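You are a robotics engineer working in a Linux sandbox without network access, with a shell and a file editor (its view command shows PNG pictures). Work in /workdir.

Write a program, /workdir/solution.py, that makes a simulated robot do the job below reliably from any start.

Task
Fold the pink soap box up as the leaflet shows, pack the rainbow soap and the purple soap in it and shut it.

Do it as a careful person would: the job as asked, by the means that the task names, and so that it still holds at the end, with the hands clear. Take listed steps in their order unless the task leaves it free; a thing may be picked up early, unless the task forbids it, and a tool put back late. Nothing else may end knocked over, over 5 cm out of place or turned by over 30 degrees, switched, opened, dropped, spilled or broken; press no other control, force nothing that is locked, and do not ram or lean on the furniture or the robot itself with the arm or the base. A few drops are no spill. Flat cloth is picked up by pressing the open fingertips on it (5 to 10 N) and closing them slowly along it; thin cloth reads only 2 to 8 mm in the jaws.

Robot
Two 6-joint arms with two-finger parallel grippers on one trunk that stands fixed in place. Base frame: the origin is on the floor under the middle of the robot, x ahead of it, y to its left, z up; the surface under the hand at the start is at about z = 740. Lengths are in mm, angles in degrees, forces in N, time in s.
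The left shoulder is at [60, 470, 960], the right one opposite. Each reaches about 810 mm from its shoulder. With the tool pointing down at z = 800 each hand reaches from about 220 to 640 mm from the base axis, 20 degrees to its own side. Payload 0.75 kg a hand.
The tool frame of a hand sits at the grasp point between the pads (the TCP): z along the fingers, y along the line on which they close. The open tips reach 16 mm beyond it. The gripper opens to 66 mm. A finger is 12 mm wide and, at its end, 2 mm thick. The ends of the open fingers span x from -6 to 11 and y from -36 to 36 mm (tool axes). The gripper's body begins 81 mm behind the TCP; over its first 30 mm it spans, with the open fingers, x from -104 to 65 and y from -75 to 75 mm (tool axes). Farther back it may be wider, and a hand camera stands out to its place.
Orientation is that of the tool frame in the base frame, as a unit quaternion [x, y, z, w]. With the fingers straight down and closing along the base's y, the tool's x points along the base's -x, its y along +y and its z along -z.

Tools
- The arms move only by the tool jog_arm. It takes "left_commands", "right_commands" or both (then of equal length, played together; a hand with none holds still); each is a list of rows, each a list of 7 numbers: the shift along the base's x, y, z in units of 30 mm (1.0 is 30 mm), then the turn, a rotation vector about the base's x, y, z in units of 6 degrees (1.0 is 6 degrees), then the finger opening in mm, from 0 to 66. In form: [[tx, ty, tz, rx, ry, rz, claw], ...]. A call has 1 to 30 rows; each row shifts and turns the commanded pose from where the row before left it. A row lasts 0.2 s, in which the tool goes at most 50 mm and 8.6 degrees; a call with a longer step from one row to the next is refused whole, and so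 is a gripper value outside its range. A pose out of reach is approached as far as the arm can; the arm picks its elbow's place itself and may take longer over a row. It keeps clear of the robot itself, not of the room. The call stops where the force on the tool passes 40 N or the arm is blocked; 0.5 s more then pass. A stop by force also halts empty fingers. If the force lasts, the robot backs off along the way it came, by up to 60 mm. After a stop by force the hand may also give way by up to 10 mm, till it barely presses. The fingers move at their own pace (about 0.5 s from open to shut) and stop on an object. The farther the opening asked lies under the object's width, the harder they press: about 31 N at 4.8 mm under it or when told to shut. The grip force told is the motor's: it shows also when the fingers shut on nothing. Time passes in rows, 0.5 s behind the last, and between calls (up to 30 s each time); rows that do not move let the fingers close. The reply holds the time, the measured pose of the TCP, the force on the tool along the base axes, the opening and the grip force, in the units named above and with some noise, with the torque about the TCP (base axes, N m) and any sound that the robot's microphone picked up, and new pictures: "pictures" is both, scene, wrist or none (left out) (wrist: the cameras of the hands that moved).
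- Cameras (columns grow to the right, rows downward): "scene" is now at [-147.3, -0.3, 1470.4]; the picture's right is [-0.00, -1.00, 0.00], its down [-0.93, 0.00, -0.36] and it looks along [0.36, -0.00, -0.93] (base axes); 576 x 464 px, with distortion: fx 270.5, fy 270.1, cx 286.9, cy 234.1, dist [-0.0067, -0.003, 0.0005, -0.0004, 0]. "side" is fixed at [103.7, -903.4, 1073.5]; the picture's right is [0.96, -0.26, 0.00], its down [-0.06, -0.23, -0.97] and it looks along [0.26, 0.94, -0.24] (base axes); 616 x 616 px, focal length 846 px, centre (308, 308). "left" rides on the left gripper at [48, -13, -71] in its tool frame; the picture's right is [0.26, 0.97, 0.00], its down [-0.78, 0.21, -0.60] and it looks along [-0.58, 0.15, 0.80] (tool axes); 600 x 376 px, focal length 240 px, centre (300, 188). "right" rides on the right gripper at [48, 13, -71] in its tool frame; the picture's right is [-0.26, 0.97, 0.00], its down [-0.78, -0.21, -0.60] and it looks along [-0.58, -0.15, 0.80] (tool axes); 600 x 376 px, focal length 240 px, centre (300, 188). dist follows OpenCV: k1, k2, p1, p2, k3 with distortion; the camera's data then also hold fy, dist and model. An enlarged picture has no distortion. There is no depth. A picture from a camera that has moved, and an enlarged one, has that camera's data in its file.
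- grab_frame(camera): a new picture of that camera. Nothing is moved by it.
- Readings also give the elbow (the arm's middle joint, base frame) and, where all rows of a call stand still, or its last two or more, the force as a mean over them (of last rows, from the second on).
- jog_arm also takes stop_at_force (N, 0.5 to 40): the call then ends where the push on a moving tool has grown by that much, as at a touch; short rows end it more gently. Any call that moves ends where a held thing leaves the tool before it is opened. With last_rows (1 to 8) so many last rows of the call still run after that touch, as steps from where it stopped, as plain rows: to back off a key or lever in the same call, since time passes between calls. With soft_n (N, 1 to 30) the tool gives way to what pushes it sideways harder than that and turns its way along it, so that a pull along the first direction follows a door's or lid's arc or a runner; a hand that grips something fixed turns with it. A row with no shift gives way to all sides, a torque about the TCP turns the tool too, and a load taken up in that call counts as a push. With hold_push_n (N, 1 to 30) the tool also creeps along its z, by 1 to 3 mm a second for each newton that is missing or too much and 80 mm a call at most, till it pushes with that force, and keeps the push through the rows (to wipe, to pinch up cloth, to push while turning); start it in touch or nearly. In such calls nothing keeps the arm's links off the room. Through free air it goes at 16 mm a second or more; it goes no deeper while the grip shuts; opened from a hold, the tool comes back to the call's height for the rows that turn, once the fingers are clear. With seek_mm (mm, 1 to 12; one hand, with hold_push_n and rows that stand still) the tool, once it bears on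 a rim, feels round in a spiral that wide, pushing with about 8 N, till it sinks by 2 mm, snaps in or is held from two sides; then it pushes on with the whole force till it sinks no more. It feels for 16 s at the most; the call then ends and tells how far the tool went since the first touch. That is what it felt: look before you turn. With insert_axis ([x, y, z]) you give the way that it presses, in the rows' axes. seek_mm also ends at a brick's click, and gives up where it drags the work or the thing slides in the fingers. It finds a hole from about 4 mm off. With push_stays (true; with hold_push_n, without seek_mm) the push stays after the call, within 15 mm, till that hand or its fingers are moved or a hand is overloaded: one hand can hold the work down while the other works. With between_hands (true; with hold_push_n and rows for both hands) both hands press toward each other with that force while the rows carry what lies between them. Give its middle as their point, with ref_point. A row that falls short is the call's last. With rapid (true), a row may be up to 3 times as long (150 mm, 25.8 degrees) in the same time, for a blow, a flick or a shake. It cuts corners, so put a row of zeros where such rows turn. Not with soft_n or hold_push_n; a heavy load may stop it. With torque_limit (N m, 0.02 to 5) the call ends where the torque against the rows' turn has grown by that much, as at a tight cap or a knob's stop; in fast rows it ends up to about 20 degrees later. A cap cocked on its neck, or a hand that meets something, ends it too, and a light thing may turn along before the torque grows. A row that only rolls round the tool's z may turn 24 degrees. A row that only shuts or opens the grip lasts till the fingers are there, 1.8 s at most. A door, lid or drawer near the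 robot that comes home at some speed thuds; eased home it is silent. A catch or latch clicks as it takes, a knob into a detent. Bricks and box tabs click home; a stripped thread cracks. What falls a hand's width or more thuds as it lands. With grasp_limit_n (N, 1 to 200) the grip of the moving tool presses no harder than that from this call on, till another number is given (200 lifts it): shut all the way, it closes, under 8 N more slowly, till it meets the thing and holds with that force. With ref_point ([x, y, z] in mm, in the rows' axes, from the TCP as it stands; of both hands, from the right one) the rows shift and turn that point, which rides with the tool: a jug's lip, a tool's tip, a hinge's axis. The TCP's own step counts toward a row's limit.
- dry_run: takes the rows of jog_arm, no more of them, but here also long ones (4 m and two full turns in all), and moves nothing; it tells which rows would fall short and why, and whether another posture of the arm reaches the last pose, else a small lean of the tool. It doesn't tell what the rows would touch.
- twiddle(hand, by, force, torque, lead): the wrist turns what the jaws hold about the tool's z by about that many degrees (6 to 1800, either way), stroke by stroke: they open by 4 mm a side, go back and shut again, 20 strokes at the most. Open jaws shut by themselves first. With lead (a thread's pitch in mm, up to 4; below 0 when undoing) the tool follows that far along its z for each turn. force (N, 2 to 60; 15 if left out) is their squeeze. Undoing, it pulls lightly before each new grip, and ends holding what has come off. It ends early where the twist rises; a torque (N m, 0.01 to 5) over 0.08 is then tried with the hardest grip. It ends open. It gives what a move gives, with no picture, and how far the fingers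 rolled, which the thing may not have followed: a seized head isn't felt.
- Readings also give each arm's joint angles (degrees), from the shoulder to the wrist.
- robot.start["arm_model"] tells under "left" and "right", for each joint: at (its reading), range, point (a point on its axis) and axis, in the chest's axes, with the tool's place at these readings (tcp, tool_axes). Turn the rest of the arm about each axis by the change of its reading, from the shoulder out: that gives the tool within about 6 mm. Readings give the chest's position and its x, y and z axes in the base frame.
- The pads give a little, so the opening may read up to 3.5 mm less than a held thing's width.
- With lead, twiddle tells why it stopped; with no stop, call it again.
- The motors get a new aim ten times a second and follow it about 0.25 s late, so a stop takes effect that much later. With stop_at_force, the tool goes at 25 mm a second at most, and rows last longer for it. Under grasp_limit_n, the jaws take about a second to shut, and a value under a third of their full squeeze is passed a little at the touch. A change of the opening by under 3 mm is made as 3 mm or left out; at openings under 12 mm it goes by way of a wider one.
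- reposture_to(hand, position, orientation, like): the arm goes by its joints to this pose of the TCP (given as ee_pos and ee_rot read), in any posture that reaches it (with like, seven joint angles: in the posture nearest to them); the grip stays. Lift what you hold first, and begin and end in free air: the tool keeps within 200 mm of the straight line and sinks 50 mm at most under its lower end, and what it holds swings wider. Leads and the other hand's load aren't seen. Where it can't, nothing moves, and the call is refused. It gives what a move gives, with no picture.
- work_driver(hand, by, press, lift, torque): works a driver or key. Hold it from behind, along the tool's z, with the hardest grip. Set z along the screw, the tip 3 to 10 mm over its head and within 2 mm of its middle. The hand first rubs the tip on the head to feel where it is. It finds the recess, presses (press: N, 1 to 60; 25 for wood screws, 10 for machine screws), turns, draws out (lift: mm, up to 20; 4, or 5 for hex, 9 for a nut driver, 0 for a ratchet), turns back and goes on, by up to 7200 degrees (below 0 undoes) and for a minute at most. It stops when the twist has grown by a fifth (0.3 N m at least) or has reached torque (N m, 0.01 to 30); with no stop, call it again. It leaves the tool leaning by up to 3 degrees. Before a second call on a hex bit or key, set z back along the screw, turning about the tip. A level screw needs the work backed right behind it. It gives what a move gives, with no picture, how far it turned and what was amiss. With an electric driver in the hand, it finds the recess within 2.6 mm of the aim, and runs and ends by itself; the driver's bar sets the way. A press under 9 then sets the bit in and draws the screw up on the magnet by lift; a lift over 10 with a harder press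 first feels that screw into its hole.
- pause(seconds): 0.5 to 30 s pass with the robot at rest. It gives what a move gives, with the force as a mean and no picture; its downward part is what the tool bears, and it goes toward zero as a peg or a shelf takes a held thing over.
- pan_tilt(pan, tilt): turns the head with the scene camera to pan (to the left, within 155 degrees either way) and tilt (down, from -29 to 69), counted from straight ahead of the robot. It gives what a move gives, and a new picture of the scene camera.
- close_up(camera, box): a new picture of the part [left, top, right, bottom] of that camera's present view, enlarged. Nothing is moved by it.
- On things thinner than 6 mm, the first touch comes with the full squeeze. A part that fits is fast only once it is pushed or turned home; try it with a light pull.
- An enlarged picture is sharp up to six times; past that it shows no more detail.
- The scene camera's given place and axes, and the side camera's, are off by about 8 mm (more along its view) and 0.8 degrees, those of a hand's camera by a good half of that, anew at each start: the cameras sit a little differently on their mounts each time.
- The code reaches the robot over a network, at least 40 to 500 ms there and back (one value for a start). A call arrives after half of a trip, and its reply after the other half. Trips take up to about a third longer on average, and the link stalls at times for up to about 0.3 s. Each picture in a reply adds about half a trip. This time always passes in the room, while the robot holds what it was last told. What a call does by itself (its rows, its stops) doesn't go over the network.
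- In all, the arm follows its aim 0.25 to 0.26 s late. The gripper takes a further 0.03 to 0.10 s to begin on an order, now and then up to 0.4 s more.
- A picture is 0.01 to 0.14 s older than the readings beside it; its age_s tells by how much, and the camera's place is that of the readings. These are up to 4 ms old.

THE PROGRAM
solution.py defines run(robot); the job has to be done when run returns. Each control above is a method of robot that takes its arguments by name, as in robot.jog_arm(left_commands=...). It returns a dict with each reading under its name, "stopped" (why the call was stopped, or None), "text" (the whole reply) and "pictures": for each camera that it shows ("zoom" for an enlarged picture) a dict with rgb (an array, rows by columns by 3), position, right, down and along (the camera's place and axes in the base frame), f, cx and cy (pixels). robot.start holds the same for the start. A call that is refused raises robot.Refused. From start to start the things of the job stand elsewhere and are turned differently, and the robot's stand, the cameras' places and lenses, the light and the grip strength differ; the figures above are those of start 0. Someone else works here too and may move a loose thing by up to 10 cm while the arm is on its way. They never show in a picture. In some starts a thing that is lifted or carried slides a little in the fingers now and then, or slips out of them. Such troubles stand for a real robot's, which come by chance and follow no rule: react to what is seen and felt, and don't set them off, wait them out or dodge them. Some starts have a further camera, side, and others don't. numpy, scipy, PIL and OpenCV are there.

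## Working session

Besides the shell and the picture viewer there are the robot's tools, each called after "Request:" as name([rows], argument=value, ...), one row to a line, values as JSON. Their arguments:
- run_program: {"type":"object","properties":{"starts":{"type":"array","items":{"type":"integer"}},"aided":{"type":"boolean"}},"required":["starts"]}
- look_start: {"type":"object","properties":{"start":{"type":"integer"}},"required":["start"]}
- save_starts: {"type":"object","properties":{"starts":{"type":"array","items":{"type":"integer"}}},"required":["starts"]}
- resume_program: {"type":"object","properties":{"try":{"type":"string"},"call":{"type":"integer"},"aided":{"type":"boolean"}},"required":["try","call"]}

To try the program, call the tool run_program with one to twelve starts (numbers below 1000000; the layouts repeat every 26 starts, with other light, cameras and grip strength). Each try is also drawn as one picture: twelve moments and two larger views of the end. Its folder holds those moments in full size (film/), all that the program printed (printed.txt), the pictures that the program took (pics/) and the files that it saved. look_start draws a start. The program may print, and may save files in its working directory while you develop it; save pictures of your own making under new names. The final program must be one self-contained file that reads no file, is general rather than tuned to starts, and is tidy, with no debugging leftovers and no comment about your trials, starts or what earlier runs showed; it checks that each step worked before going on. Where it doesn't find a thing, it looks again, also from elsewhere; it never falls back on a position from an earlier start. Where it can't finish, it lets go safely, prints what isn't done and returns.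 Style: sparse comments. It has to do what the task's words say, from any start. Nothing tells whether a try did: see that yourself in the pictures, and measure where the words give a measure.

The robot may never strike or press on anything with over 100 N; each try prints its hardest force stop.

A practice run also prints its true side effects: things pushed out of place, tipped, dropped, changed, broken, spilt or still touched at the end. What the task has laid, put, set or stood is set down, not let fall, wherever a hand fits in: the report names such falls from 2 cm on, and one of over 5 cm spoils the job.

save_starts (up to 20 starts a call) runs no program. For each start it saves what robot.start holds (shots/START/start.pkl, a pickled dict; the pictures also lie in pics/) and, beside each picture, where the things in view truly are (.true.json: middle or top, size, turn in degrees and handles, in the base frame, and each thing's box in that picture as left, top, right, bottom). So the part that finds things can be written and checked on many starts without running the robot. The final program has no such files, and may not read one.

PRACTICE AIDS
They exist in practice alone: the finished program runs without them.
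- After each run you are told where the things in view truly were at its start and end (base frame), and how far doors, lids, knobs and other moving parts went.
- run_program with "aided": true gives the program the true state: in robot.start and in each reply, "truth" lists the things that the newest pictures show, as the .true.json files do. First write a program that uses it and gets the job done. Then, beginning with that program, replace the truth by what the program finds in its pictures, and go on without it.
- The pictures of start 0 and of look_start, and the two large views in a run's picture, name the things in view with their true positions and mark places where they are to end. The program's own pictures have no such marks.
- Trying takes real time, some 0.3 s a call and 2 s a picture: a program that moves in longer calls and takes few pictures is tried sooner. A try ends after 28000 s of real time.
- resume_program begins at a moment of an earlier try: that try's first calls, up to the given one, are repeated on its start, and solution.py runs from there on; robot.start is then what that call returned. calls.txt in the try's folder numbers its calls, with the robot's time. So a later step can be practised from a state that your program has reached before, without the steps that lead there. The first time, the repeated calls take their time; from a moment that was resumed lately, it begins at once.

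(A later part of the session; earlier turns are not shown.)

Request:
run_program(starts=[106,108,111,113,114,115,116,117,119,121,122,124], aided=true)

```text
start 106: the program ran to its end; ended at 1142 s after 548 calls; force stops 0; side effects: none; picture: runs/094_start106/film.png
truly, at the start (base frame, mm): pink soap box middle [366.0, 105.0, 741.0], turned -121.0 degrees; rainbow soap middle [416.0, -230.0, 758.0], turned 79.0 degrees; pink soap box inside top [368.0, 104.0, 743.0], turned -121.0 degrees; purple soap middle [323.0, -206.0, 758.0], turned 72.0 degrees; pink soap box front wall middle [307.0, 141.0, 741.0], turned to -0.0 degrees (shut 90.0, open 0.0); pink soap box wall top middle [288.0, 152.0, 741.0], turned to -0.0 degrees (shut 90.0, open 0.0); pink soap box inner wall middle [270.0, 163.0, 741.0], turned to -0.0 degrees (shut 90.0, open 0.0); pink soap box left front ear middle [360.0, 231.0, 741.0], turned to 0.0 degrees (shut 90.0, open 0.0); pink soap box right front ear middle [253.0, 52.0, 741.0], turned to 0.0 degrees (shut 90.0, open 0.0); pink soap box left side middle [420.0, 195.0, 741.0], turned to 0.0 degrees (shut 90.0, open 0.0); pink soap box back wall middle [426.0, 69.0, 741.0], turned to -0.0 degrees (shut 90.0, open 0.0); pink soap box right side middle [313.0, 16.0, 741.0], turned to 0.0 degrees (shut 90.0, open 0.0); pink soap box left back ear middle [479.0, 159.0, 741.0], turned to 0.0 degrees (shut 90.0, open 0.0); pink soap box right back ear middle [372.0, -20.0, 741.0], turned to 0.0 degrees (shut 90.0, open 0.0); soap board middle [369.0, -218.0, 743.0], turned 75.0 degrees; pink soap box lid middle [482.0, 36.0, 741.0], turned to -0.0 degrees (shut 90.0, open 0.0)
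truly, at the end (base frame, mm): pink soap box middle [382.0, 41.0, 741.0], turned -1.0 degrees; rainbow soap middle [347.0, 46.0, 755.0], turned 89.0 degrees; pink soap box inside top [382.0, 42.0, 743.0], turned -1.0 degrees; purple soap middle [416.0, 47.0, 755.0], turned 89.0 degrees; soap board middle [370.0, -218.0, 743.0], turned 75.0 degrees; pink soap box back wall middle [384.0, 94.0, 760.0], turned to 86.3 degrees (shut 90.0, open 0.0); pink soap box left back ear middle [318.0, 91.0, 759.0], turned to 89.2 degrees (shut 90.0, open 0.0); pink soap box right back ear middle [449.0, 88.0, 759.0], turned to 89.2 degrees (shut 90.0, open 0.0); soap box leaflet middle [689.0, 172.0, 873.0], turned -85.0 degrees
truly, parts that move: pink soap box front wall turns from 90 (shut) to 0 (open) degrees: -0 at the start, -0.1 to 91.8 on the way, 89.2 at the end; pink soap box wall top turns from 90 (shut) to 0 (open) degrees: -0 at the start, -0 to 110.5 on the way, 82.4 at the end; pink soap box inner wall turns from 90 (shut) to 0 (open) degrees: -0 at the start, -0.1 to 108.6 on the way, 96.3 at the end; pink soap box left front ear turns from 90 (shut) to 0 (open) degrees: 0 at the start, -11 to 145.2 on the way, 89.4 at the end; pink soap box right front ear turns from 90 (shut) to 0 (open) degrees: 0 at the start, -5.5 to 143.1 on the way, 89.4 at the end; pink soap box left side turns from 90 (shut) to 0 (open) degrees: 0 at the start, -0.1 to 139.4 on the way, 90 at the end; pink soap box back wall turns from 90 (shut) to 0 (open) degrees: -0 at the start, -0.1 to 91.1 on the way, 86.3 at the end; pink soap box right side turns from 90 (shut) to 0 (open) degrees: 0 at the start, 0 to 136.9 on the way, 90 at the end

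start 108: the program ran to its end; ended at 1160 s after 564 calls; force stops 0; side effects: none; picture: runs/094_start108/film.png
truly, at the start (base frame, mm): pink soap box middle [392.0, 175.0, 741.0], turned -11.0 degrees; rainbow soap middle [343.0, -151.0, 758.0], turned -168.0 degrees; pink soap box inside top [392.0, 176.0, 743.0], turned -11.0 degrees; purple soap middle [356.0, -246.0, 758.0], turned -175.0 degrees; soap board middle [350.0, -198.0, 743.0], turned -172.0 degrees; pink soap box left front ear middle [277.0, 125.0, 741.0], turned to 0.0 degrees (shut 90.0, open 0.0); pink soap box front wall middle [379.0, 106.0, 741.0], turned to -0.0 degrees (shut 90.0, open 0.0); pink soap box wall top middle [375.0, 85.0, 741.0], turned to -0.0 degrees (shut 90.0, open 0.0); pink soap box left side middle [289.0, 194.0, 741.0], turned to 0.0 degrees (shut 90.0, open 0.0); pink soap box inner wall middle [371.0, 64.0, 741.0], turned to -0.0 degrees (shut 90.0, open 0.0); pink soap box left back ear middle [302.0, 262.0, 741.0], turned to 0.0 degrees (shut 90.0, open 0.0); pink soap box back wall middle [405.0, 243.0, 741.0], turned to -0.0 degrees (shut 90.0, open 0.0); pink soap box right front ear middle [482.0, 87.0, 741.0], turned to 0.0 degrees (shut 90.0, open 0.0); pink soap box right side middle [495.0, 156.0, 741.0], turned to 0.0 degrees (shut 90.0, open 0.0); pink soap box left lid wing middle [324.0, 326.0, 741.0], turned to 0.0 degrees (shut 90.0, open 0.0); pink soap box lid middle [417.0, 307.0, 741.0], turned to -0.0 degrees (shut 90.0, open 0.0)
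truly, at the end (base frame, mm): pink soap box middle [381.0, 49.0, 741.0], turned -7.0 degrees; rainbow soap middle [346.0, 57.0, 755.0], turned 83.0 degrees; pink soap box inside top [382.0, 51.0, 743.0], turned -7.0 degrees; purple soap middle [415.0, 50.0, 755.0], turned 83.0 degrees; soap board middle [350.0, -198.0, 743.0], turned -172.0 degrees; soap box leaflet middle [707.0, 259.0, 873.0], turned -106.0 degrees; pink soap box left back ear middle [322.0, 106.0, 759.0], turned to 89.4 degrees (shut 90.0, open 0.0); pink soap box back wall middle [388.0, 102.0, 760.0], turned to 86.2 degrees (shut 90.0, open 0.0); pink soap box right back ear middle [453.0, 89.0, 759.0], turned to 89.4 degrees (shut 90.0, open 0.0)
truly, parts that move: pink soap box left front ear turns from 90 (shut) to 0 (open) degrees: 0 at the start, -12.5 to 144 on the way, 89.4 at the end; pink soap box front wall turns from 90 (shut) to 0 (open) degrees: -0 at the start, -0.1 to 91.9 on the way, 89.2 at the end; pink soap box wall top turns from 90 (shut) to 0 (open) degrees: -0 at the start, -0 to 106.6 on the way, 84.1 at the end; pink soap box left side turns from 90 (shut) to 0 (open) degrees: 0 at the start, -0.1 to 140.1 on the way, 89.8 at the end; pink soap box inner wall turns from 90 (shut) to 0 (open) degrees: -0 at the start, -0 to 107.2 on the way, 95.4 at the end; pink soap box left back ear turns from 90 (shut) to 0 (open) degrees: 0 at the start, -12.5 to 142.6 on the way, 89.4 at the end; pink soap box back wall turns from 90 (shut) to 0 (open) degrees: -0 at the start, -0.2 to 91 on the way, 86.2 at the end; pink soap box right front ear turns from 90 (shut) to 0 (open) degrees: 0 at the start, -11.5 to 142.5 on the way, 89.4 at the end

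start 111: the program ran to its end; ended at 1210 s after 560 calls; force stops 0; side effects: none; picture: runs/094_start111/film.png
truly, at the start (base frame, mm): pink soap box middle [327.0, 120.0, 741.0], turned 8.0 degrees; rainbow soap middle [435.0, -205.0, 758.0], turned 6.0 degrees; pink soap box inside top [327.0, 122.0, 743.0], turned 8.0 degrees; purple soap middle [431.0, -109.0, 758.0], turned -1.0 degrees; pink soap box right back ear middle [421.0, 202.0, 741.0], turned to 0.0 degrees (shut 90.0, open 0.0); pink soap box right side middle [431.0, 134.0, 741.0], turned to 0.0 degrees (shut 90.0, open 0.0); pink soap box right lid wing middle [403.0, 268.0, 741.0], turned to 0.0 degrees (shut 90.0, open 0.0); pink soap box back wall middle [318.0, 189.0, 741.0], turned to -0.0 degrees (shut 90.0, open 0.0); pink soap box lid middle [309.0, 253.0, 741.0], turned to -0.0 degrees (shut 90.0, open 0.0); soap board middle [433.0, -157.0, 743.0], turned 2.0 degrees; pink soap box right front ear middle [440.0, 64.0, 741.0], turned to 0.0 degrees (shut 90.0, open 0.0); pink soap box front wall middle [336.0, 51.0, 741.0], turned to -0.0 degrees (shut 90.0, open 0.0); pink soap box lid flap middle [301.0, 313.0, 741.0], turned to 0.0 degrees (shut 90.0, open 0.0); pink soap box wall top middle [339.0, 30.0, 741.0], turned to -0.0 degrees (shut 90.0, open 0.0); pink soap box inner wall middle [342.0, 9.0, 741.0], turned to -0.0 degrees (shut 90.0, open 0.0); pink soap box left back ear middle [214.0, 174.0, 741.0], turned to 0.0 degrees (shut 90.0, open 0.0)
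truly, at the end (base frame, mm): pink soap box middle [361.0, 62.0, 741.0], turned -5.0 degrees; rainbow soap middle [326.0, 67.0, 755.0], turned -96.0 degrees; pink soap box inside top [362.0, 63.0, 743.0], turned -5.0 degrees; purple soap middle [398.0, 53.0, 755.0], turned 85.0 degrees; soap board middle [433.0, -157.0, 743.0], turned 2.0 degrees; pink soap box back wall middle [366.0, 113.0, 760.0], turned to 89.8 degrees (shut 90.0, open 0.0); pink soap box left back ear middle [300.0, 115.0, 759.0], turned to 89.4 degrees (shut 90.0, open 0.0); pink soap box right back ear middle [431.0, 104.0, 759.0], turned to 89.4 degrees (shut 90.0, open 0.0); pink soap box lid middle [362.0, 67.0, 774.0], turned to 94.3 degrees (shut 90.0, open 0.0)
truly, parts that move: pink soap box right back ear turns from 90 (shut) to 0 (open) degrees: 0 at the start, -0.2 to 143.9 on the way, 89.4 at the end; pink soap box right side turns from 90 (shut) to 0 (open) degrees: 0 at the start, 0 to 134.2 on the way, 89.5 at the end; pink soap box right lid wing turns from 90 (shut) to 0 (open) degrees: 0 at the start, 0 to 165 on the way, 92.4 at the end; pink soap box back wall turns from 90 (shut) to 0 (open) degrees: -0 at the start, -0.1 to 90.8 on the way, 89.8 at the end; pink soap box lid turns from 90 (shut) to 0 (open) degrees: -0 at the start, -0.2 to 94.3 on the way, 94.3 at the end; pink soap box right front ear turns from 90 (shut) to 0 (open) degrees: 0 at the start, -0.2 to 145.4 on the way, 89.4 at the end; pink soap box front wall turns from 90 (shut) to 0 (open) degrees: -0 at the start, -0 to 92.4 on the way, 89.2 at the end; pink soap box lid flap turns from 90 (shut) to 0 (open) degrees: 0 at the start, 0 to 107.1 on the way, 85.8 at the end

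start 113: the program ran to its end; ended at 1083 s after 542 calls; force stops 0; side effects: none; picture: runs/094_start113/film.png
truly, at the start (base frame, mm): pink soap box middle [322.0, 53.0, 741.0], turned -87.0 degrees; rainbow soap middle [406.0, -260.0, 758.0], turned -165.0 degrees; pink soap box inside top [323.0, 53.0, 743.0], turned -87.0 degrees; purple soap middle [424.0, -355.0, 758.0], turned -172.0 degrees; soap board middle [415.0, -308.0, 743.0], turned -169.0 degrees; pink soap box front wall middle [252.0, 50.0, 741.0], turned to -0.0 degrees (shut 90.0, open 0.0); pink soap box right front ear middle [256.0, -54.0, 741.0], turned to 0.0 degrees (shut 90.0, open 0.0); pink soap box right side middle [326.0, -51.0, 741.0], turned to 0.0 degrees (shut 90.0, open 0.0); pink soap box wall top middle [231.0, 49.0, 741.0], turned to -0.0 degrees (shut 90.0, open 0.0); pink soap box inner wall middle [210.0, 48.0, 741.0], turned to -0.0 degrees (shut 90.0, open 0.0); pink soap box back wall middle [391.0, 56.0, 741.0], turned to -0.0 degrees (shut 90.0, open 0.0); pink soap box right back ear middle [395.0, -48.0, 741.0], turned to 0.0 degrees (shut 90.0, open 0.0); pink soap box left front ear middle [247.0, 154.0, 741.0], turned to 0.0 degrees (shut 90.0, open 0.0); pink soap box left side middle [317.0, 158.0, 741.0], turned to 0.0 degrees (shut 90.0, open 0.0); pink soap box lid middle [456.0, 59.0, 741.0], turned to -0.0 degrees (shut 90.0, open 0.0); pink soap box right lid wing middle [462.0, -35.0, 741.0], turned to 0.0 degrees (shut 90.0, open 0.0)
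truly, at the end (base frame, mm): pink soap box middle [384.0, 51.0, 741.0], turned -7.0 degrees; rainbow soap middle [349.0, 58.0, 755.0], turned 83.0 degrees; pink soap box inside top [384.0, 53.0, 743.0], turned -7.0 degrees; purple soap middle [417.0, 48.0, 755.0], turned 83.0 degrees; soap board middle [415.0, -307.0, 743.0], turned -169.0 degrees; pink soap box left back ear middle [325.0, 108.0, 759.0], turned to 89.6 degrees (shut 90.0, open 0.0); pink soap box back wall middle [391.0, 104.0, 760.0], turned to 86.3 degrees (shut 90.0, open 0.0); pink soap box right back ear middle [455.0, 91.0, 759.0], turned to 89.2 degrees (shut 90.0, open 0.0)
truly, parts that move: pink soap box front wall turns from 90 (shut) to 0 (open) degrees: -0 at the start, -0 to 91.6 on the way, 89.2 at the end; pink soap box right front ear turns from 90 (shut) to 0 (open) degrees: 0 at the start, -13.1 to 143.4 on the way, 89.4 at the end; pink soap box right side turns from 90 (shut) to 0 (open) degrees: 0 at the start, 0 to 140.4 on the way, 89.9 at the end; pink soap box wall top turns from 90 (shut) to 0 (open) degrees: -0 at the start, -0 to 109.6 on the way, 83.1 at the end; pink soap box inner wall turns from 90 (shut) to 0 (open) degrees: -0 at the start, -1.3 to 106.6 on the way, 96.7 at the end; pink soap box back wall turns from 90 (shut) to 0 (open) degrees: -0 at the start, -0.1 to 91 on the way, 86.3 at the end; pink soap box right back ear turns from 90 (shut) to 0 (open) degrees: 0 at the start, -13.1 to 144.1 on the way, 89.2 at the end; pink soap box left front ear turns from 90 (shut) to 0 (open) degrees: 0 at the start, -8.5 to 143.1 on the way, 89.4 at the end

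start 114: the program ran to its end; ended at 1345 s after 592 calls; force stops 0; side effects: none; picture: runs/094_start114/film.png
truly, at the start (base frame, mm): pink soap box middle [328.0, 167.0, 741.0], turned -147.0 degrees; rainbow soap middle [294.0, -324.0, 758.0], turned -20.0 degrees; pink soap box inside top [329.0, 166.0, 743.0], turned -147.0 degrees; purple soap middle [334.0, -236.0, 758.0], turned -27.0 degrees; pink soap box left side middle [416.0, 224.0, 741.0], turned to 0.0 degrees (shut 90.0, open 0.0); pink soap box back wall middle [366.0, 109.0, 741.0], turned to -0.0 degrees (shut 90.0, open 0.0); pink soap box left back ear middle [453.0, 166.0, 741.0], turned to 0.0 degrees (shut 90.0, open 0.0); pink soap box front wall middle [290.0, 226.0, 741.0], turned to -0.0 degrees (shut 90.0, open 0.0); pink soap box left front ear middle [377.0, 283.0, 741.0], turned to 0.0 degrees (shut 90.0, open 0.0); soap board middle [314.0, -280.0, 743.0], turned -24.0 degrees; pink soap box wall top middle [278.0, 244.0, 741.0], turned to -0.0 degrees (shut 90.0, open 0.0); pink soap box left lid wing middle [481.0, 104.0, 741.0], turned to 0.0 degrees (shut 90.0, open 0.0); pink soap box inner wall middle [267.0, 262.0, 741.0], turned to -0.0 degrees (shut 90.0, open 0.0); pink soap box lid middle [400.0, 55.0, 741.0], turned to -0.0 degrees (shut 90.0, open 0.0); pink soap box right side middle [240.0, 111.0, 741.0], turned to 0.0 degrees (shut 90.0, open 0.0); pink soap box right back ear middle [277.0, 53.0, 741.0], turned to 0.0 degrees (shut 90.0, open 0.0)
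truly, at the end (base frame, mm): pink soap box middle [387.0, 47.0, 741.0], turned -3.0 degrees; rainbow soap middle [356.0, 56.0, 755.0], turned -93.0 degrees; pink soap box inside top [387.0, 48.0, 743.0], turned -3.0 degrees; purple soap middle [423.0, 49.0, 755.0], turned -93.0 degrees; soap board middle [314.0, -280.0, 743.0], turned -24.0 degrees; pink soap box back wall middle [390.0, 99.0, 760.0], turned to 86.3 degrees (shut 90.0, open 0.0); pink soap box left back ear middle [324.0, 98.0, 759.0], turned to 89.2 degrees (shut 90.0, open 0.0); pink soap box right back ear middle [455.0, 92.0, 759.0], turned to 89.2 degrees (shut 90.0, open 0.0)
truly, parts that move: pink soap box left side turns from 90 (shut) to 0 (open) degrees: 0 at the start, 0 to 138.9 on the way, 90 at the end; pink soap box back wall turns from 90 (shut) to 0 (open) degrees: -0 at the start, -0.2 to 90.7 on the way, 86.3 at the end; pink soap box left back ear turns from 90 (shut) to 0 (open) degrees: 0 at the start, -10 to 142.4 on the way, 89.2 at the end; pink soap box front wall turns from 90 (shut) to 0 (open) degrees: -0 at the start, -0.1 to 89.8 on the way, 89.2 at the end; pink soap box left front ear turns from 90 (shut) to 0 (open) degrees: 0 at the start, -10 to 144.4 on the way, 89.4 at the end; pink soap box wall top turns from 90 (shut) to 0 (open) degrees: -0 at the start, -0 to 111.9 on the way, 82.3 at the end; pink soap box left lid wing turns from 90 (shut) to 0 (open) degrees: 0 at the start, 0 to 172 on the way, 97 at the end; pink soap box inner wall turns from 90 (shut) to 0 (open) degrees: -0 at the start, -1.3 to 107.6 on the way, 96.5 at the end

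start 115: the program ran to its end; ended at 995 s after 542 calls; force stops 0; side effects: none; picture: runs/094_start115/film.png
truly, at the start (base frame, mm): pink soap box middle [341.0, 54.0, 741.0], turned -117.0 degrees; rainbow soap middle [404.0, -203.0, 758.0], turned 73.0 degrees; pink soap box inside top [342.0, 53.0, 743.0], turned -117.0 degrees; purple soap middle [315.0, -169.0, 758.0], turned 66.0 degrees; soap board middle [360.0, -186.0, 743.0], turned 69.0 degrees; pink soap box front wall middle [279.0, 85.0, 741.0], turned to -0.0 degrees (shut 90.0, open 0.0); pink soap box wall top middle [259.0, 95.0, 741.0], turned to -0.0 degrees (shut 90.0, open 0.0); pink soap box inner wall middle [241.0, 105.0, 741.0], turned to -0.0 degrees (shut 90.0, open 0.0); pink soap box right front ear middle [231.0, -7.0, 741.0], turned to 0.0 degrees (shut 90.0, open 0.0); pink soap box right side middle [294.0, -39.0, 741.0], turned to 0.0 degrees (shut 90.0, open 0.0); pink soap box back wall middle [403.0, 23.0, 741.0], turned to -0.0 degrees (shut 90.0, open 0.0); pink soap box left front ear middle [325.0, 179.0, 741.0], turned to 0.0 degrees (shut 90.0, open 0.0); pink soap box right lid wing middle [420.0, -92.0, 741.0], turned to 0.0 degrees (shut 90.0, open 0.0); pink soap box right back ear middle [355.0, -70.0, 741.0], turned to 0.0 degrees (shut 90.0, open 0.0); pink soap box left side middle [388.0, 147.0, 741.0], turned to 0.0 degrees (shut 90.0, open 0.0); pink soap box left back ear middle [449.0, 116.0, 741.0], turned to 0.0 degrees (shut 90.0, open 0.0)
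truly, at the end (base frame, mm): pink soap box middle [339.0, 155.0, 741.0], turned 155.0 degrees; rainbow soap middle [404.0, -203.0, 758.0], turned 73.0 degrees; pink soap box inside top [339.0, 153.0, 743.0], turned 155.0 degrees; purple soap middle [315.0, -169.0, 758.0], turned 66.0 degrees; pink soap box inner wall middle [366.0, 213.0, 789.0], turned to 54.3 degrees (shut 90.0, open 0.0); pink soap box wall top middle [370.0, 223.0, 773.0], turned to 26.1 degrees (shut 90.0, open 0.0); pink soap box right front ear middle [298.0, 228.0, 763.0], turned to 85.8 degrees (shut 90.0, open 0.0); pink soap box front wall middle [365.0, 212.0, 756.0], turned to 50.9 degrees (shut 90.0, open 0.0); soap board middle [360.0, -186.0, 743.0], turned 69.0 degrees; pink soap box left front ear middle [422.0, 173.0, 763.0], turned to 84.2 degrees (shut 90.0, open 0.0); pink soap box right side middle [258.0, 192.0, 759.0], turned to 81.0 degrees (shut 90.0, open 0.0); pink soap box right back ear middle [256.0, 138.0, 762.0], turned to 84.7 degrees (shut 90.0, open 0.0); pink soap box left side middle [420.0, 118.0, 759.0], turned to 81.1 degrees (shut 90.0, open 0.0); pink soap box left back ear middle [381.0, 80.0, 762.0], turned to 83.7 degrees (shut 90.0, open 0.0); pink soap box back wall middle [310.0, 92.0, 743.0], turned to 5.1 degrees (shut 90.0, open 0.0)
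truly, parts that move: pink soap box front wall turns from 90 (shut) to 0 (open) degrees: -0 at the start, -0 to 92.2 on the way, 50.9 at the end; pink soap box wall top turns from 90 (shut) to 0 (open) degrees: -0 at the start, -0 to 114.8 on the way, 26.1 at the end; pink soap box inner wall turns from 90 (shut) to 0 (open) degrees: -0 at the start, -0 to 114 on the way, 54.3 at the end; pink soap box right front ear turns from 90 (shut) to 0 (open) degrees: 0 at the start, -7.4 to 145.6 on the way, 85.8 at the end; pink soap box right side turns from 90 (shut) to 0 (open) degrees: 0 at the start, 0 to 137.7 on the way, 81 at the end; pink soap box back wall turns from 90 (shut) to 0 (open) degrees: -0 at the start, -0 to 28.5 on the way, 5.1 at the end; pink soap box left front ear turns from 90 (shut) to 0 (open) degrees: 0 at the start, -7.3 to 143.7 on the way, 84.2 at the end; pink soap box right lid wing turns from 90 (shut) to 0 (open) degrees: 0 at the start, 0 to 0.1 on the way, 0.1 at the end
EXC ['measuring', 'left side', 'right side']

start 116: the program ran to its end; ended at 1197 s after 563 calls; force stops 0; side effects: none; picture: runs/094_start116/film.png
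truly, at the start (base frame, mm): pink soap box middle [365.0, 243.0, 741.0], turned 172.0 degrees; rainbow soap middle [546.0, -177.0, 758.0], turned 67.0 degrees; pink soap box inside top [365.0, 241.0, 743.0], turned 172.0 degrees; purple soap middle [460.0, -133.0, 758.0], turned 60.0 degrees; pink soap box front wall middle [375.0, 312.0, 741.0], turned to -0.0 degrees (shut 90.0, open 0.0); pink soap box wall top middle [378.0, 333.0, 741.0], turned to -0.0 degrees (shut 90.0, open 0.0); pink soap box inner wall middle [381.0, 354.0, 741.0], turned to -0.0 degrees (shut 90.0, open 0.0); pink soap box right side middle [262.0, 258.0, 741.0], turned to 0.0 degrees (shut 90.0, open 0.0); pink soap box right front ear middle [272.0, 327.0, 741.0], turned to 0.0 degrees (shut 90.0, open 0.0); pink soap box back wall middle [355.0, 174.0, 741.0], turned to -0.0 degrees (shut 90.0, open 0.0); pink soap box left side middle [469.0, 228.0, 741.0], turned to 0.0 degrees (shut 90.0, open 0.0); pink soap box left front ear middle [478.0, 298.0, 741.0], turned to 0.0 degrees (shut 90.0, open 0.0); pink soap box right back ear middle [252.0, 190.0, 741.0], turned to 0.0 degrees (shut 90.0, open 0.0); pink soap box left back ear middle [458.0, 160.0, 741.0], turned to 0.0 degrees (shut 90.0, open 0.0); pink soap box lid middle [346.0, 110.0, 741.0], turned to -0.0 degrees (shut 90.0, open 0.0); pink soap box lid flap middle [337.0, 51.0, 741.0], turned to 0.0 degrees (shut 90.0, open 0.0)
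truly, at the end (base frame, mm): pink soap box middle [375.0, 42.0, 741.0], turned -6.0 degrees; rainbow soap middle [341.0, 50.0, 755.0], turned 84.0 degrees; pink soap box inside top [375.0, 43.0, 743.0], turned -6.0 degrees; purple soap middle [408.0, 39.0, 755.0], turned 84.0 degrees; soap board middle [503.0, -155.0, 743.0], turned 63.0 degrees; pink soap box back wall middle [380.0, 94.0, 760.0], turned to 86.3 degrees (shut 90.0, open 0.0); pink soap box left back ear middle [314.0, 96.0, 759.0], turned to 90.1 degrees (shut 90.0, open 0.0); pink soap box right back ear middle [445.0, 82.0, 759.0], turned to 90.2 degrees (shut 90.0, open 0.0)
truly, parts that move: pink soap box front wall turns from 90 (shut) to 0 (open) degrees: -0 at the start, -0.1 to 90.7 on the way, 89.3 at the end; pink soap box wall top turns from 90 (shut) to 0 (open) degrees: -0 at the start, -0 to 108.5 on the way, 82.1 at the end; pink soap box inner wall turns from 90 (shut) to 0 (open) degrees: -0 at the start, -0.7 to 108.1 on the way, 97.9 at the end; pink soap box right side turns from 90 (shut) to 0 (open) degrees: 0 at the start, 0 to 141.1 on the way, 89.7 at the end; pink soap box right front ear turns from 90 (shut) to 0 (open) degrees: 0 at the start, -14.6 to 143.2 on the way, 89.4 at the end; pink soap box back wall turns from 90 (shut) to 0 (open) degrees: -0 at the start, -13.3 to 91.1 on the way, 86.3 at the end; pink soap box left side turns from 90 (shut) to 0 (open) degrees: 0 at the start, -0.1 to 135.8 on the way, 89.7 at the end; pink soap box left front ear turns from 90 (shut) to 0 (open) degrees: 0 at the start, -3.3 to 143.8 on the way, 89.4 at the end

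start 117: the program ran to its end; ended at 1235 s after 576 calls; force stops 0; side effects: none; picture: runs/094_start117/film.png
truly, at the start (base frame, mm): pink soap box middle [331.0, 227.0, 741.0], turned -123.0 degrees; rainbow soap middle [367.0, -188.0, 758.0], turned 36.0 degrees; pink soap box inside top [332.0, 226.0, 743.0], turned -123.0 degrees; purple soap middle [316.0, -106.0, 758.0], turned 29.0 degrees; pink soap box right lid wing middle [393.0, 73.0, 741.0], turned to 0.0 degrees (shut 90.0, open 0.0); soap board middle [342.0, -147.0, 743.0], turned 32.0 degrees; pink soap box right back ear middle [331.0, 102.0, 741.0], turned to 0.0 degrees (shut 90.0, open 0.0); pink soap box left side middle [388.0, 314.0, 741.0], turned to 0.0 degrees (shut 90.0, open 0.0); pink soap box left back ear middle [446.0, 276.0, 741.0], turned to 0.0 degrees (shut 90.0, open 0.0); pink soap box left front ear middle [329.0, 353.0, 741.0], turned to 0.0 degrees (shut 90.0, open 0.0); pink soap box right side middle [273.0, 139.0, 741.0], turned to 0.0 degrees (shut 90.0, open 0.0); pink soap box left lid wing middle [497.0, 231.0, 741.0], turned to 0.0 degrees (shut 90.0, open 0.0); pink soap box lid middle [443.0, 153.0, 741.0], turned to -0.0 degrees (shut 90.0, open 0.0); pink soap box lid flap middle [493.0, 120.0, 741.0], turned to 0.0 degrees (shut 90.0, open 0.0); pink soap box back wall middle [389.0, 188.0, 741.0], turned to -0.0 degrees (shut 90.0, open 0.0); pink soap box front wall middle [272.0, 265.0, 741.0], turned to -0.0 degrees (shut 90.0, open 0.0)
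truly, at the end (base frame, mm): pink soap box middle [357.0, 62.0, 741.0], turned -8.0 degrees; rainbow soap middle [323.0, 71.0, 755.0], turned 81.0 degrees; pink soap box inside top [358.0, 64.0, 743.0], turned -8.0 degrees; purple soap middle [390.0, 55.0, 755.0], turned -99.0 degrees; soap board middle [342.0, -147.0, 743.0], turned 32.0 degrees; pink soap box back wall middle [365.0, 114.0, 760.0], turned to 86.3 degrees (shut 90.0, open 0.0); pink soap box left back ear middle [299.0, 119.0, 759.0], turned to 89.7 degrees (shut 90.0, open 0.0); pink soap box right back ear middle [429.0, 101.0, 759.0], turned to 89.6 degrees (shut 90.0, open 0.0); pink soap box lid middle [358.0, 69.0, 775.0], turned to 97.2 degrees (shut 90.0, open 0.0); pink soap box left lid wing middle [278.0, 79.0, 762.0], turned to 95.7 degrees (shut 90.0, open 0.0)
truly, parts that move: pink soap box right lid wing turns from 90 (shut) to 0 (open) degrees: 0 at the start, -0.2 to 170.4 on the way, 94.1 at the end; pink soap box right back ear turns from 90 (shut) to 0 (open) degrees: 0 at the start, -6 to 145.5 on the way, 89.6 at the end; pink soap box left side turns from 90 (shut) to 0 (open) degrees: 0 at the start, 0 to 138.4 on the way, 90 at the end; pink soap box left back ear turns from 90 (shut) to 0 (open) degrees: 0 at the start, -8.8 to 143.9 on the way, 89.7 at the end; pink soap box left front ear turns from 90 (shut) to 0 (open) degrees: 0 at the start, -8.8 to 144.6 on the way, 89.4 at the end; pink soap box right side turns from 90 (shut) to 0 (open) degrees: 0 at the start, 0 to 137.1 on the way, 89.9 at the end; pink soap box left lid wing turns from 90 (shut) to 0 (open) degrees: 0 at the start, -0.1 to 172 on the way, 95.7 at the end; pink soap box lid turns from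 90 (shut) to 0 (open) degrees: -0 at the start, -0.2 to 97.2 on the way, 97.2 at the end

start 119: the program ran to its end; ended at 1304 s after 589 calls; force stops 0; side effects: none; picture: runs/094_start119/film.png
truly, at the start (base frame, mm): pink soap box middle [350.0, 93.0, 741.0], turned -9.0 degrees; rainbow soap middle [416.0, -259.0, 758.0], turned 45.0 degrees; pink soap box inside top [350.0, 95.0, 743.0], turned -9.0 degrees; purple soap middle [353.0, -187.0, 758.0], turned 38.0 degrees; pink soap box back wall middle [361.0, 162.0, 741.0], turned to -0.0 degrees (shut 90.0, open 0.0); pink soap box front wall middle [338.0, 24.0, 741.0], turned to -0.0 degrees (shut 90.0, open 0.0); soap board middle [385.0, -223.0, 743.0], turned 41.0 degrees; pink soap box left side middle [246.0, 110.0, 741.0], turned to 0.0 degrees (shut 90.0, open 0.0); pink soap box wall top middle [335.0, 3.0, 741.0], turned to -0.0 degrees (shut 90.0, open 0.0); pink soap box left back ear middle [258.0, 178.0, 741.0], turned to 0.0 degrees (shut 90.0, open 0.0); pink soap box right side middle [453.0, 76.0, 741.0], turned to 0.0 degrees (shut 90.0, open 0.0); pink soap box left front ear middle [235.0, 41.0, 741.0], turned to 0.0 degrees (shut 90.0, open 0.0); pink soap box inner wall middle [332.0, -18.0, 741.0], turned to -0.0 degrees (shut 90.0, open 0.0); pink soap box lid middle [371.0, 226.0, 741.0], turned to -0.0 degrees (shut 90.0, open 0.0); pink soap box right back ear middle [464.0, 144.0, 741.0], turned to 0.0 degrees (shut 90.0, open 0.0); pink soap box right front ear middle [441.0, 7.0, 741.0], turned to 0.0 degrees (shut 90.0, open 0.0)
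truly, at the end (base frame, mm): pink soap box middle [381.0, 33.0, 741.0], turned 0.0 degrees; rainbow soap middle [346.0, 38.0, 755.0], turned -88.0 degrees; pink soap box inside top [381.0, 35.0, 743.0], turned 0.0 degrees; purple soap middle [413.0, 32.0, 755.0], turned -89.0 degrees; soap board middle [385.0, -223.0, 743.0], turned 41.0 degrees; pink soap box back wall middle [380.0, 86.0, 760.0], turned to 86.2 degrees (shut 90.0, open 0.0); pink soap box left back ear middle [315.0, 81.0, 759.0], turned to 89.2 degrees (shut 90.0, open 0.0); pink soap box right back ear middle [446.0, 82.0, 759.0], turned to 89.2 degrees (shut 90.0, open 0.0)
truly, parts that move: pink soap box back wall turns from 90 (shut) to 0 (open) degrees: -0 at the start, -0.4 to 90.7 on the way, 86.2 at the end; pink soap box front wall turns from 90 (shut) to 0 (open) degrees: -0 at the start, -0 to 91.8 on the way, 89.2 at the end; pink soap box left side turns from 90 (shut) to 0 (open) degrees: 0 at the start, -0.1 to 140.7 on the way, 90 at the end; pink soap box wall top turns from 90 (shut) to 0 (open) degrees: -0 at the start, -0 to 106.1 on the way, 83.1 at the end; pink soap box left back ear turns from 90 (shut) to 0 (open) degrees: 0 at the start, -13.7 to 142.4 on the way, 89.2 at the end; pink soap box right side turns from 90 (shut) to 0 (open) degrees: 0 at the start, 0 to 132.8 on the way, 90 at the end; pink soap box left front ear turns from 90 (shut) to 0 (open) degrees: 0 at the start, -13.7 to 142 on the way, 89.4 at the end; pink soap box inner wall turns from 90 (shut) to 0 (open) degrees: -0 at the start, -0 to 108.8 on the way, 96.3 at the end

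start 121: the program ran to its end; ended at 1235 s after 569 calls; force stops 0; side effects: none; picture: runs/094_start121/film.png
truly, at the start (base frame, mm): pink soap box middle [382.0, 97.0, 741.0], turned -96.0 degrees; rainbow soap middle [320.0, -131.0, 758.0], turned -130.0 degrees; pink soap box inside top [384.0, 97.0, 743.0], turned -96.0 degrees; purple soap middle [389.0, -198.0, 758.0], turned -137.0 degrees; pink soap box front wall middle [313.0, 105.0, 741.0], turned to -0.0 degrees (shut 90.0, open 0.0); pink soap box wall top middle [292.0, 107.0, 741.0], turned to -0.0 degrees (shut 90.0, open 0.0); pink soap box left front ear middle [324.0, 209.0, 741.0], turned to 0.0 degrees (shut 90.0, open 0.0); pink soap box inner wall middle [271.0, 110.0, 741.0], turned to -0.0 degrees (shut 90.0, open 0.0); pink soap box left side middle [394.0, 201.0, 741.0], turned to 0.0 degrees (shut 90.0, open 0.0); soap board middle [354.0, -165.0, 743.0], turned -134.0 degrees; pink soap box back wall middle [452.0, 89.0, 741.0], turned to -0.0 degrees (shut 90.0, open 0.0); pink soap box left back ear middle [463.0, 193.0, 741.0], turned to 0.0 degrees (shut 90.0, open 0.0); pink soap box right front ear middle [301.0, 1.0, 741.0], turned to 0.0 degrees (shut 90.0, open 0.0); pink soap box right side middle [371.0, -7.0, 741.0], turned to 0.0 degrees (shut 90.0, open 0.0); pink soap box right back ear middle [439.0, -14.0, 741.0], turned to 0.0 degrees (shut 90.0, open 0.0); pink soap box lid middle [516.0, 82.0, 741.0], turned to -0.0 degrees (shut 90.0, open 0.0)
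truly, at the end (base frame, mm): pink soap box middle [383.0, 48.0, 741.0], turned 0.0 degrees; rainbow soap middle [348.0, 51.0, 755.0], turned 90.0 degrees; pink soap box inside top [383.0, 50.0, 743.0], turned 0.0 degrees; purple soap middle [416.0, 45.0, 755.0], turned 90.0 degrees; soap board middle [355.0, -165.0, 743.0], turned -134.0 degrees; pink soap box back wall middle [384.0, 101.0, 760.0], turned to 86.4 degrees (shut 90.0, open 0.0); pink soap box left back ear middle [318.0, 97.0, 759.0], turned to 90.0 degrees (shut 90.0, open 0.0); pink soap box right back ear middle [449.0, 96.0, 759.0], turned to 90.0 degrees (shut 90.0, open 0.0)
truly, parts that move: pink soap box front wall turns from 90 (shut) to 0 (open) degrees: -0 at the start, -0.1 to 91.1 on the way, 89.2 at the end; pink soap box wall top turns from 90 (shut) to 0 (open) degrees: -0 at the start, -0 to 117.5 on the way, 85.7 at the end; pink soap box left front ear turns from 90 (shut) to 0 (open) degrees: 0 at the start, -12.9 to 143.5 on the way, 89.4 at the end; pink soap box inner wall turns from 90 (shut) to 0 (open) degrees: -0 at the start, -0.2 to 107.4 on the way, 94.7 at the end; pink soap box left side turns from 90 (shut) to 0 (open) degrees: 0 at the start, -0.1 to 140.3 on the way, 89.9 at the end; pink soap box back wall turns from 90 (shut) to 0 (open) degrees: -0 at the start, -5 to 90.7 on the way, 86.4 at the end; pink soap box left back ear turns from 90 (shut) to 0 (open) degrees: 0 at the start, -12.9 to 142.6 on the way, 90 at the end; pink soap box right front ear turns from 90 (shut) to 0 (open) degrees: 0 at the start, -12.9 to 143.1 on the way, 89.4 at the end

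start 122: the program ran to its end; ended at 1183 s after 558 calls; force stops 0; side effects: none; picture: runs/094_start122/film.png
truly, at the start (base frame, mm): pink soap box middle [274.0, 105.0, 741.0], turned -79.0 degrees; rainbow soap middle [395.0, -175.0, 758.0], turned 19.0 degrees; pink soap box inside top [275.0, 105.0, 743.0], turned -79.0 degrees; purple soap middle [371.0, -82.0, 758.0], turned 12.0 degrees; pink soap box back wall middle [342.0, 118.0, 741.0], turned to -0.0 degrees (shut 90.0, open 0.0); pink soap box lid middle [405.0, 131.0, 741.0], turned to -0.0 degrees (shut 90.0, open 0.0); pink soap box right back ear middle [361.0, 16.0, 741.0], turned to 0.0 degrees (shut 90.0, open 0.0); pink soap box right lid wing middle [426.0, 38.0, 741.0], turned to 0.0 degrees (shut 90.0, open 0.0); pink soap box right side middle [294.0, 2.0, 741.0], turned to 0.0 degrees (shut 90.0, open 0.0); pink soap box left back ear middle [321.0, 220.0, 741.0], turned to 0.0 degrees (shut 90.0, open 0.0); pink soap box lid flap middle [464.0, 142.0, 741.0], turned to 0.0 degrees (shut 90.0, open 0.0); pink soap box front wall middle [205.0, 91.0, 741.0], turned to -0.0 degrees (shut 90.0, open 0.0); pink soap box left lid wing middle [389.0, 224.0, 741.0], turned to 0.0 degrees (shut 90.0, open 0.0); pink soap box left side middle [253.0, 207.0, 741.0], turned to 0.0 degrees (shut 90.0, open 0.0); pink soap box right front ear middle [225.0, -11.0, 741.0], turned to 0.0 degrees (shut 90.0, open 0.0); pink soap box wall top middle [184.0, 87.0, 741.0], turned to -0.0 degrees (shut 90.0, open 0.0)
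truly, at the end (base frame, mm): pink soap box middle [342.0, 88.0, 741.0], turned -8.0 degrees; rainbow soap middle [306.0, 94.0, 755.0], turned 83.0 degrees; pink soap box inside top [342.0, 89.0, 743.0], turned -8.0 degrees; purple soap middle [374.0, 84.0, 755.0], turned 83.0 degrees; pink soap box back wall middle [349.0, 140.0, 760.0], turned to 86.3 degrees (shut 90.0, open 0.0); pink soap box left back ear middle [284.0, 145.0, 759.0], turned to 89.2 degrees (shut 90.0, open 0.0); pink soap box right back ear middle [414.0, 126.0, 759.0], turned to 89.2 degrees (shut 90.0, open 0.0); soap board middle [383.0, -129.0, 743.0], turned 15.0 degrees; pink soap box lid middle [343.0, 95.0, 775.0], turned to 97.1 degrees (shut 90.0, open 0.0); pink soap box left lid wing middle [263.0, 105.0, 762.0], turned to 96.0 degrees (shut 90.0, open 0.0); pink soap box left side middle [256.0, 100.0, 760.0], turned to 89.9 degrees (shut 90.0, open 0.0); pink soap box right lid wing middle [423.0, 82.0, 762.0], turned to 95.7 degrees (shut 90.0, open 0.0); pink soap box right side middle [428.0, 76.0, 760.0], turned to 89.9 degrees (shut 90.0, open 0.0)
truly, parts that move: pink soap box back wall turns from 90 (shut) to 0 (open) degrees: -0 at the start, -0.2 to 90.7 on the way, 86.3 at the end; pink soap box lid turns from 90 (shut) to 0 (open) degrees: -0 at the start, -0.2 to 97.1 on the way, 97.1 at the end; pink soap box right back ear turns from 90 (shut) to 0 (open) degrees: 0 at the start, -12.9 to 145.1 on the way, 89.2 at the end; pink soap box right lid wing turns from 90 (shut) to 0 (open) degrees: 0 at the start, -0.1 to 172 on the way, 95.7 at the end; pink soap box right side turns from 90 (shut) to 0 (open) degrees: 0 at the start, 0 to 140.3 on the way, 89.9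 at the end; pink soap box left back ear turns from 90 (shut) to 0 (open) degrees: 0 at the start, -14.1 to 142 on the way, 89.2 at the end; pink soap box lid flap turns from 90 (shut) to 0 (open) degrees: 0 at the start, 0 to 109.6 on the way, 81.9 at the end; pink soap box front wall turns from 90 (shut) to 0 (open) degrees: -0 at the start, -0.1 to 91.2 on the way, 89.2 at the end

start 124: the program ran to its end; ended at 1285 s after 565 calls; force stops 0; side effects: none; picture: runs/094_start124/film.png
truly, at the start (base frame, mm): pink soap box middle [324.0, 251.0, 741.0], turned -143.0 degrees; rainbow soap middle [321.0, -153.0, 758.0], turned -145.0 degrees; pink soap box inside top [325.0, 250.0, 743.0], turned -143.0 degrees; purple soap middle [371.0, -235.0, 758.0], turned -152.0 degrees; pink soap box left back ear middle [449.0, 260.0, 741.0], turned to 0.0 degrees (shut 90.0, open 0.0); pink soap box left lid wing middle [482.0, 200.0, 741.0], turned to 0.0 degrees (shut 90.0, open 0.0); pink soap box left side middle [407.0, 315.0, 741.0], turned to 0.0 degrees (shut 90.0, open 0.0); pink soap box back wall middle [366.0, 196.0, 741.0], turned to -0.0 degrees (shut 90.0, open 0.0); pink soap box lid middle [405.0, 144.0, 741.0], turned to -0.0 degrees (shut 90.0, open 0.0); soap board middle [346.0, -194.0, 743.0], turned -149.0 degrees; pink soap box left front ear middle [365.0, 370.0, 741.0], turned to 0.0 degrees (shut 90.0, open 0.0); pink soap box lid flap middle [442.0, 97.0, 741.0], turned to 0.0 degrees (shut 90.0, open 0.0); pink soap box front wall middle [282.0, 307.0, 741.0], turned to -0.0 degrees (shut 90.0, open 0.0); pink soap box right lid wing middle [332.0, 85.0, 741.0], turned to 0.0 degrees (shut 90.0, open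 0.0); pink soap box wall top middle [269.0, 324.0, 741.0], turned to -0.0 degrees (shut 90.0, open 0.0); pink soap box right back ear middle [283.0, 133.0, 741.0], turned to 0.0 degrees (shut 90.0, open 0.0)
truly, at the end (base frame, mm): pink soap box middle [380.0, 29.0, 741.0], turned 1.0 degrees; rainbow soap middle [345.0, 35.0, 755.0], turned 91.0 degrees; pink soap box inside top [380.0, 31.0, 743.0], turned 1.0 degrees; purple soap middle [411.0, 35.0, 755.0], turned 92.0 degrees; soap board middle [346.0, -194.0, 743.0], turned -149.0 degrees; pink soap box back wall middle [379.0, 82.0, 760.0], turned to 86.3 degrees (shut 90.0, open 0.0); pink soap box right back ear middle [445.0, 79.0, 759.0], turned to 89.2 degrees (shut 90.0, open 0.0); pink soap box left back ear middle [313.0, 76.0, 759.0], turned to 89.2 degrees (shut 90.0, open 0.0)
truly, parts that move: pink soap box left back ear turns from 90 (shut) to 0 (open) degrees: 0 at the start, -11.8 to 143.7 on the way, 89.2 at the end; pink soap box left lid wing turns from 90 (shut) to 0 (open) degrees: 0 at the start, 0 to 172 on the way, 96.4 at the end; pink soap box left side turns from 90 (shut) to 0 (open) degrees: 0 at the start, 0 to 139.8 on the way, 90 at the end; pink soap box back wall turns from 90 (shut) to 0 (open) degrees: -0 at the start, -0.4 to 91 on the way, 86.3 at the end; pink soap box lid turns from 90 (shut) to 0 (open) degrees: -0 at the start, -0.3 to 97 on the way, 97 at the end; pink soap box left front ear turns from 90 (shut) to 0 (open) degrees: 0 at the start, -11.8 to 144.5 on the way, 89.4 at the end; pink soap box lid flap turns from 90 (shut) to 0 (open) degrees: 0 at the start, 0 to 111.8 on the way, 82 at the end; pink soap box front wall turns from 90 (shut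) to 0 (open) degrees: -0 at the start, -0.1 to 92 on the way, 89.2 at the end
```

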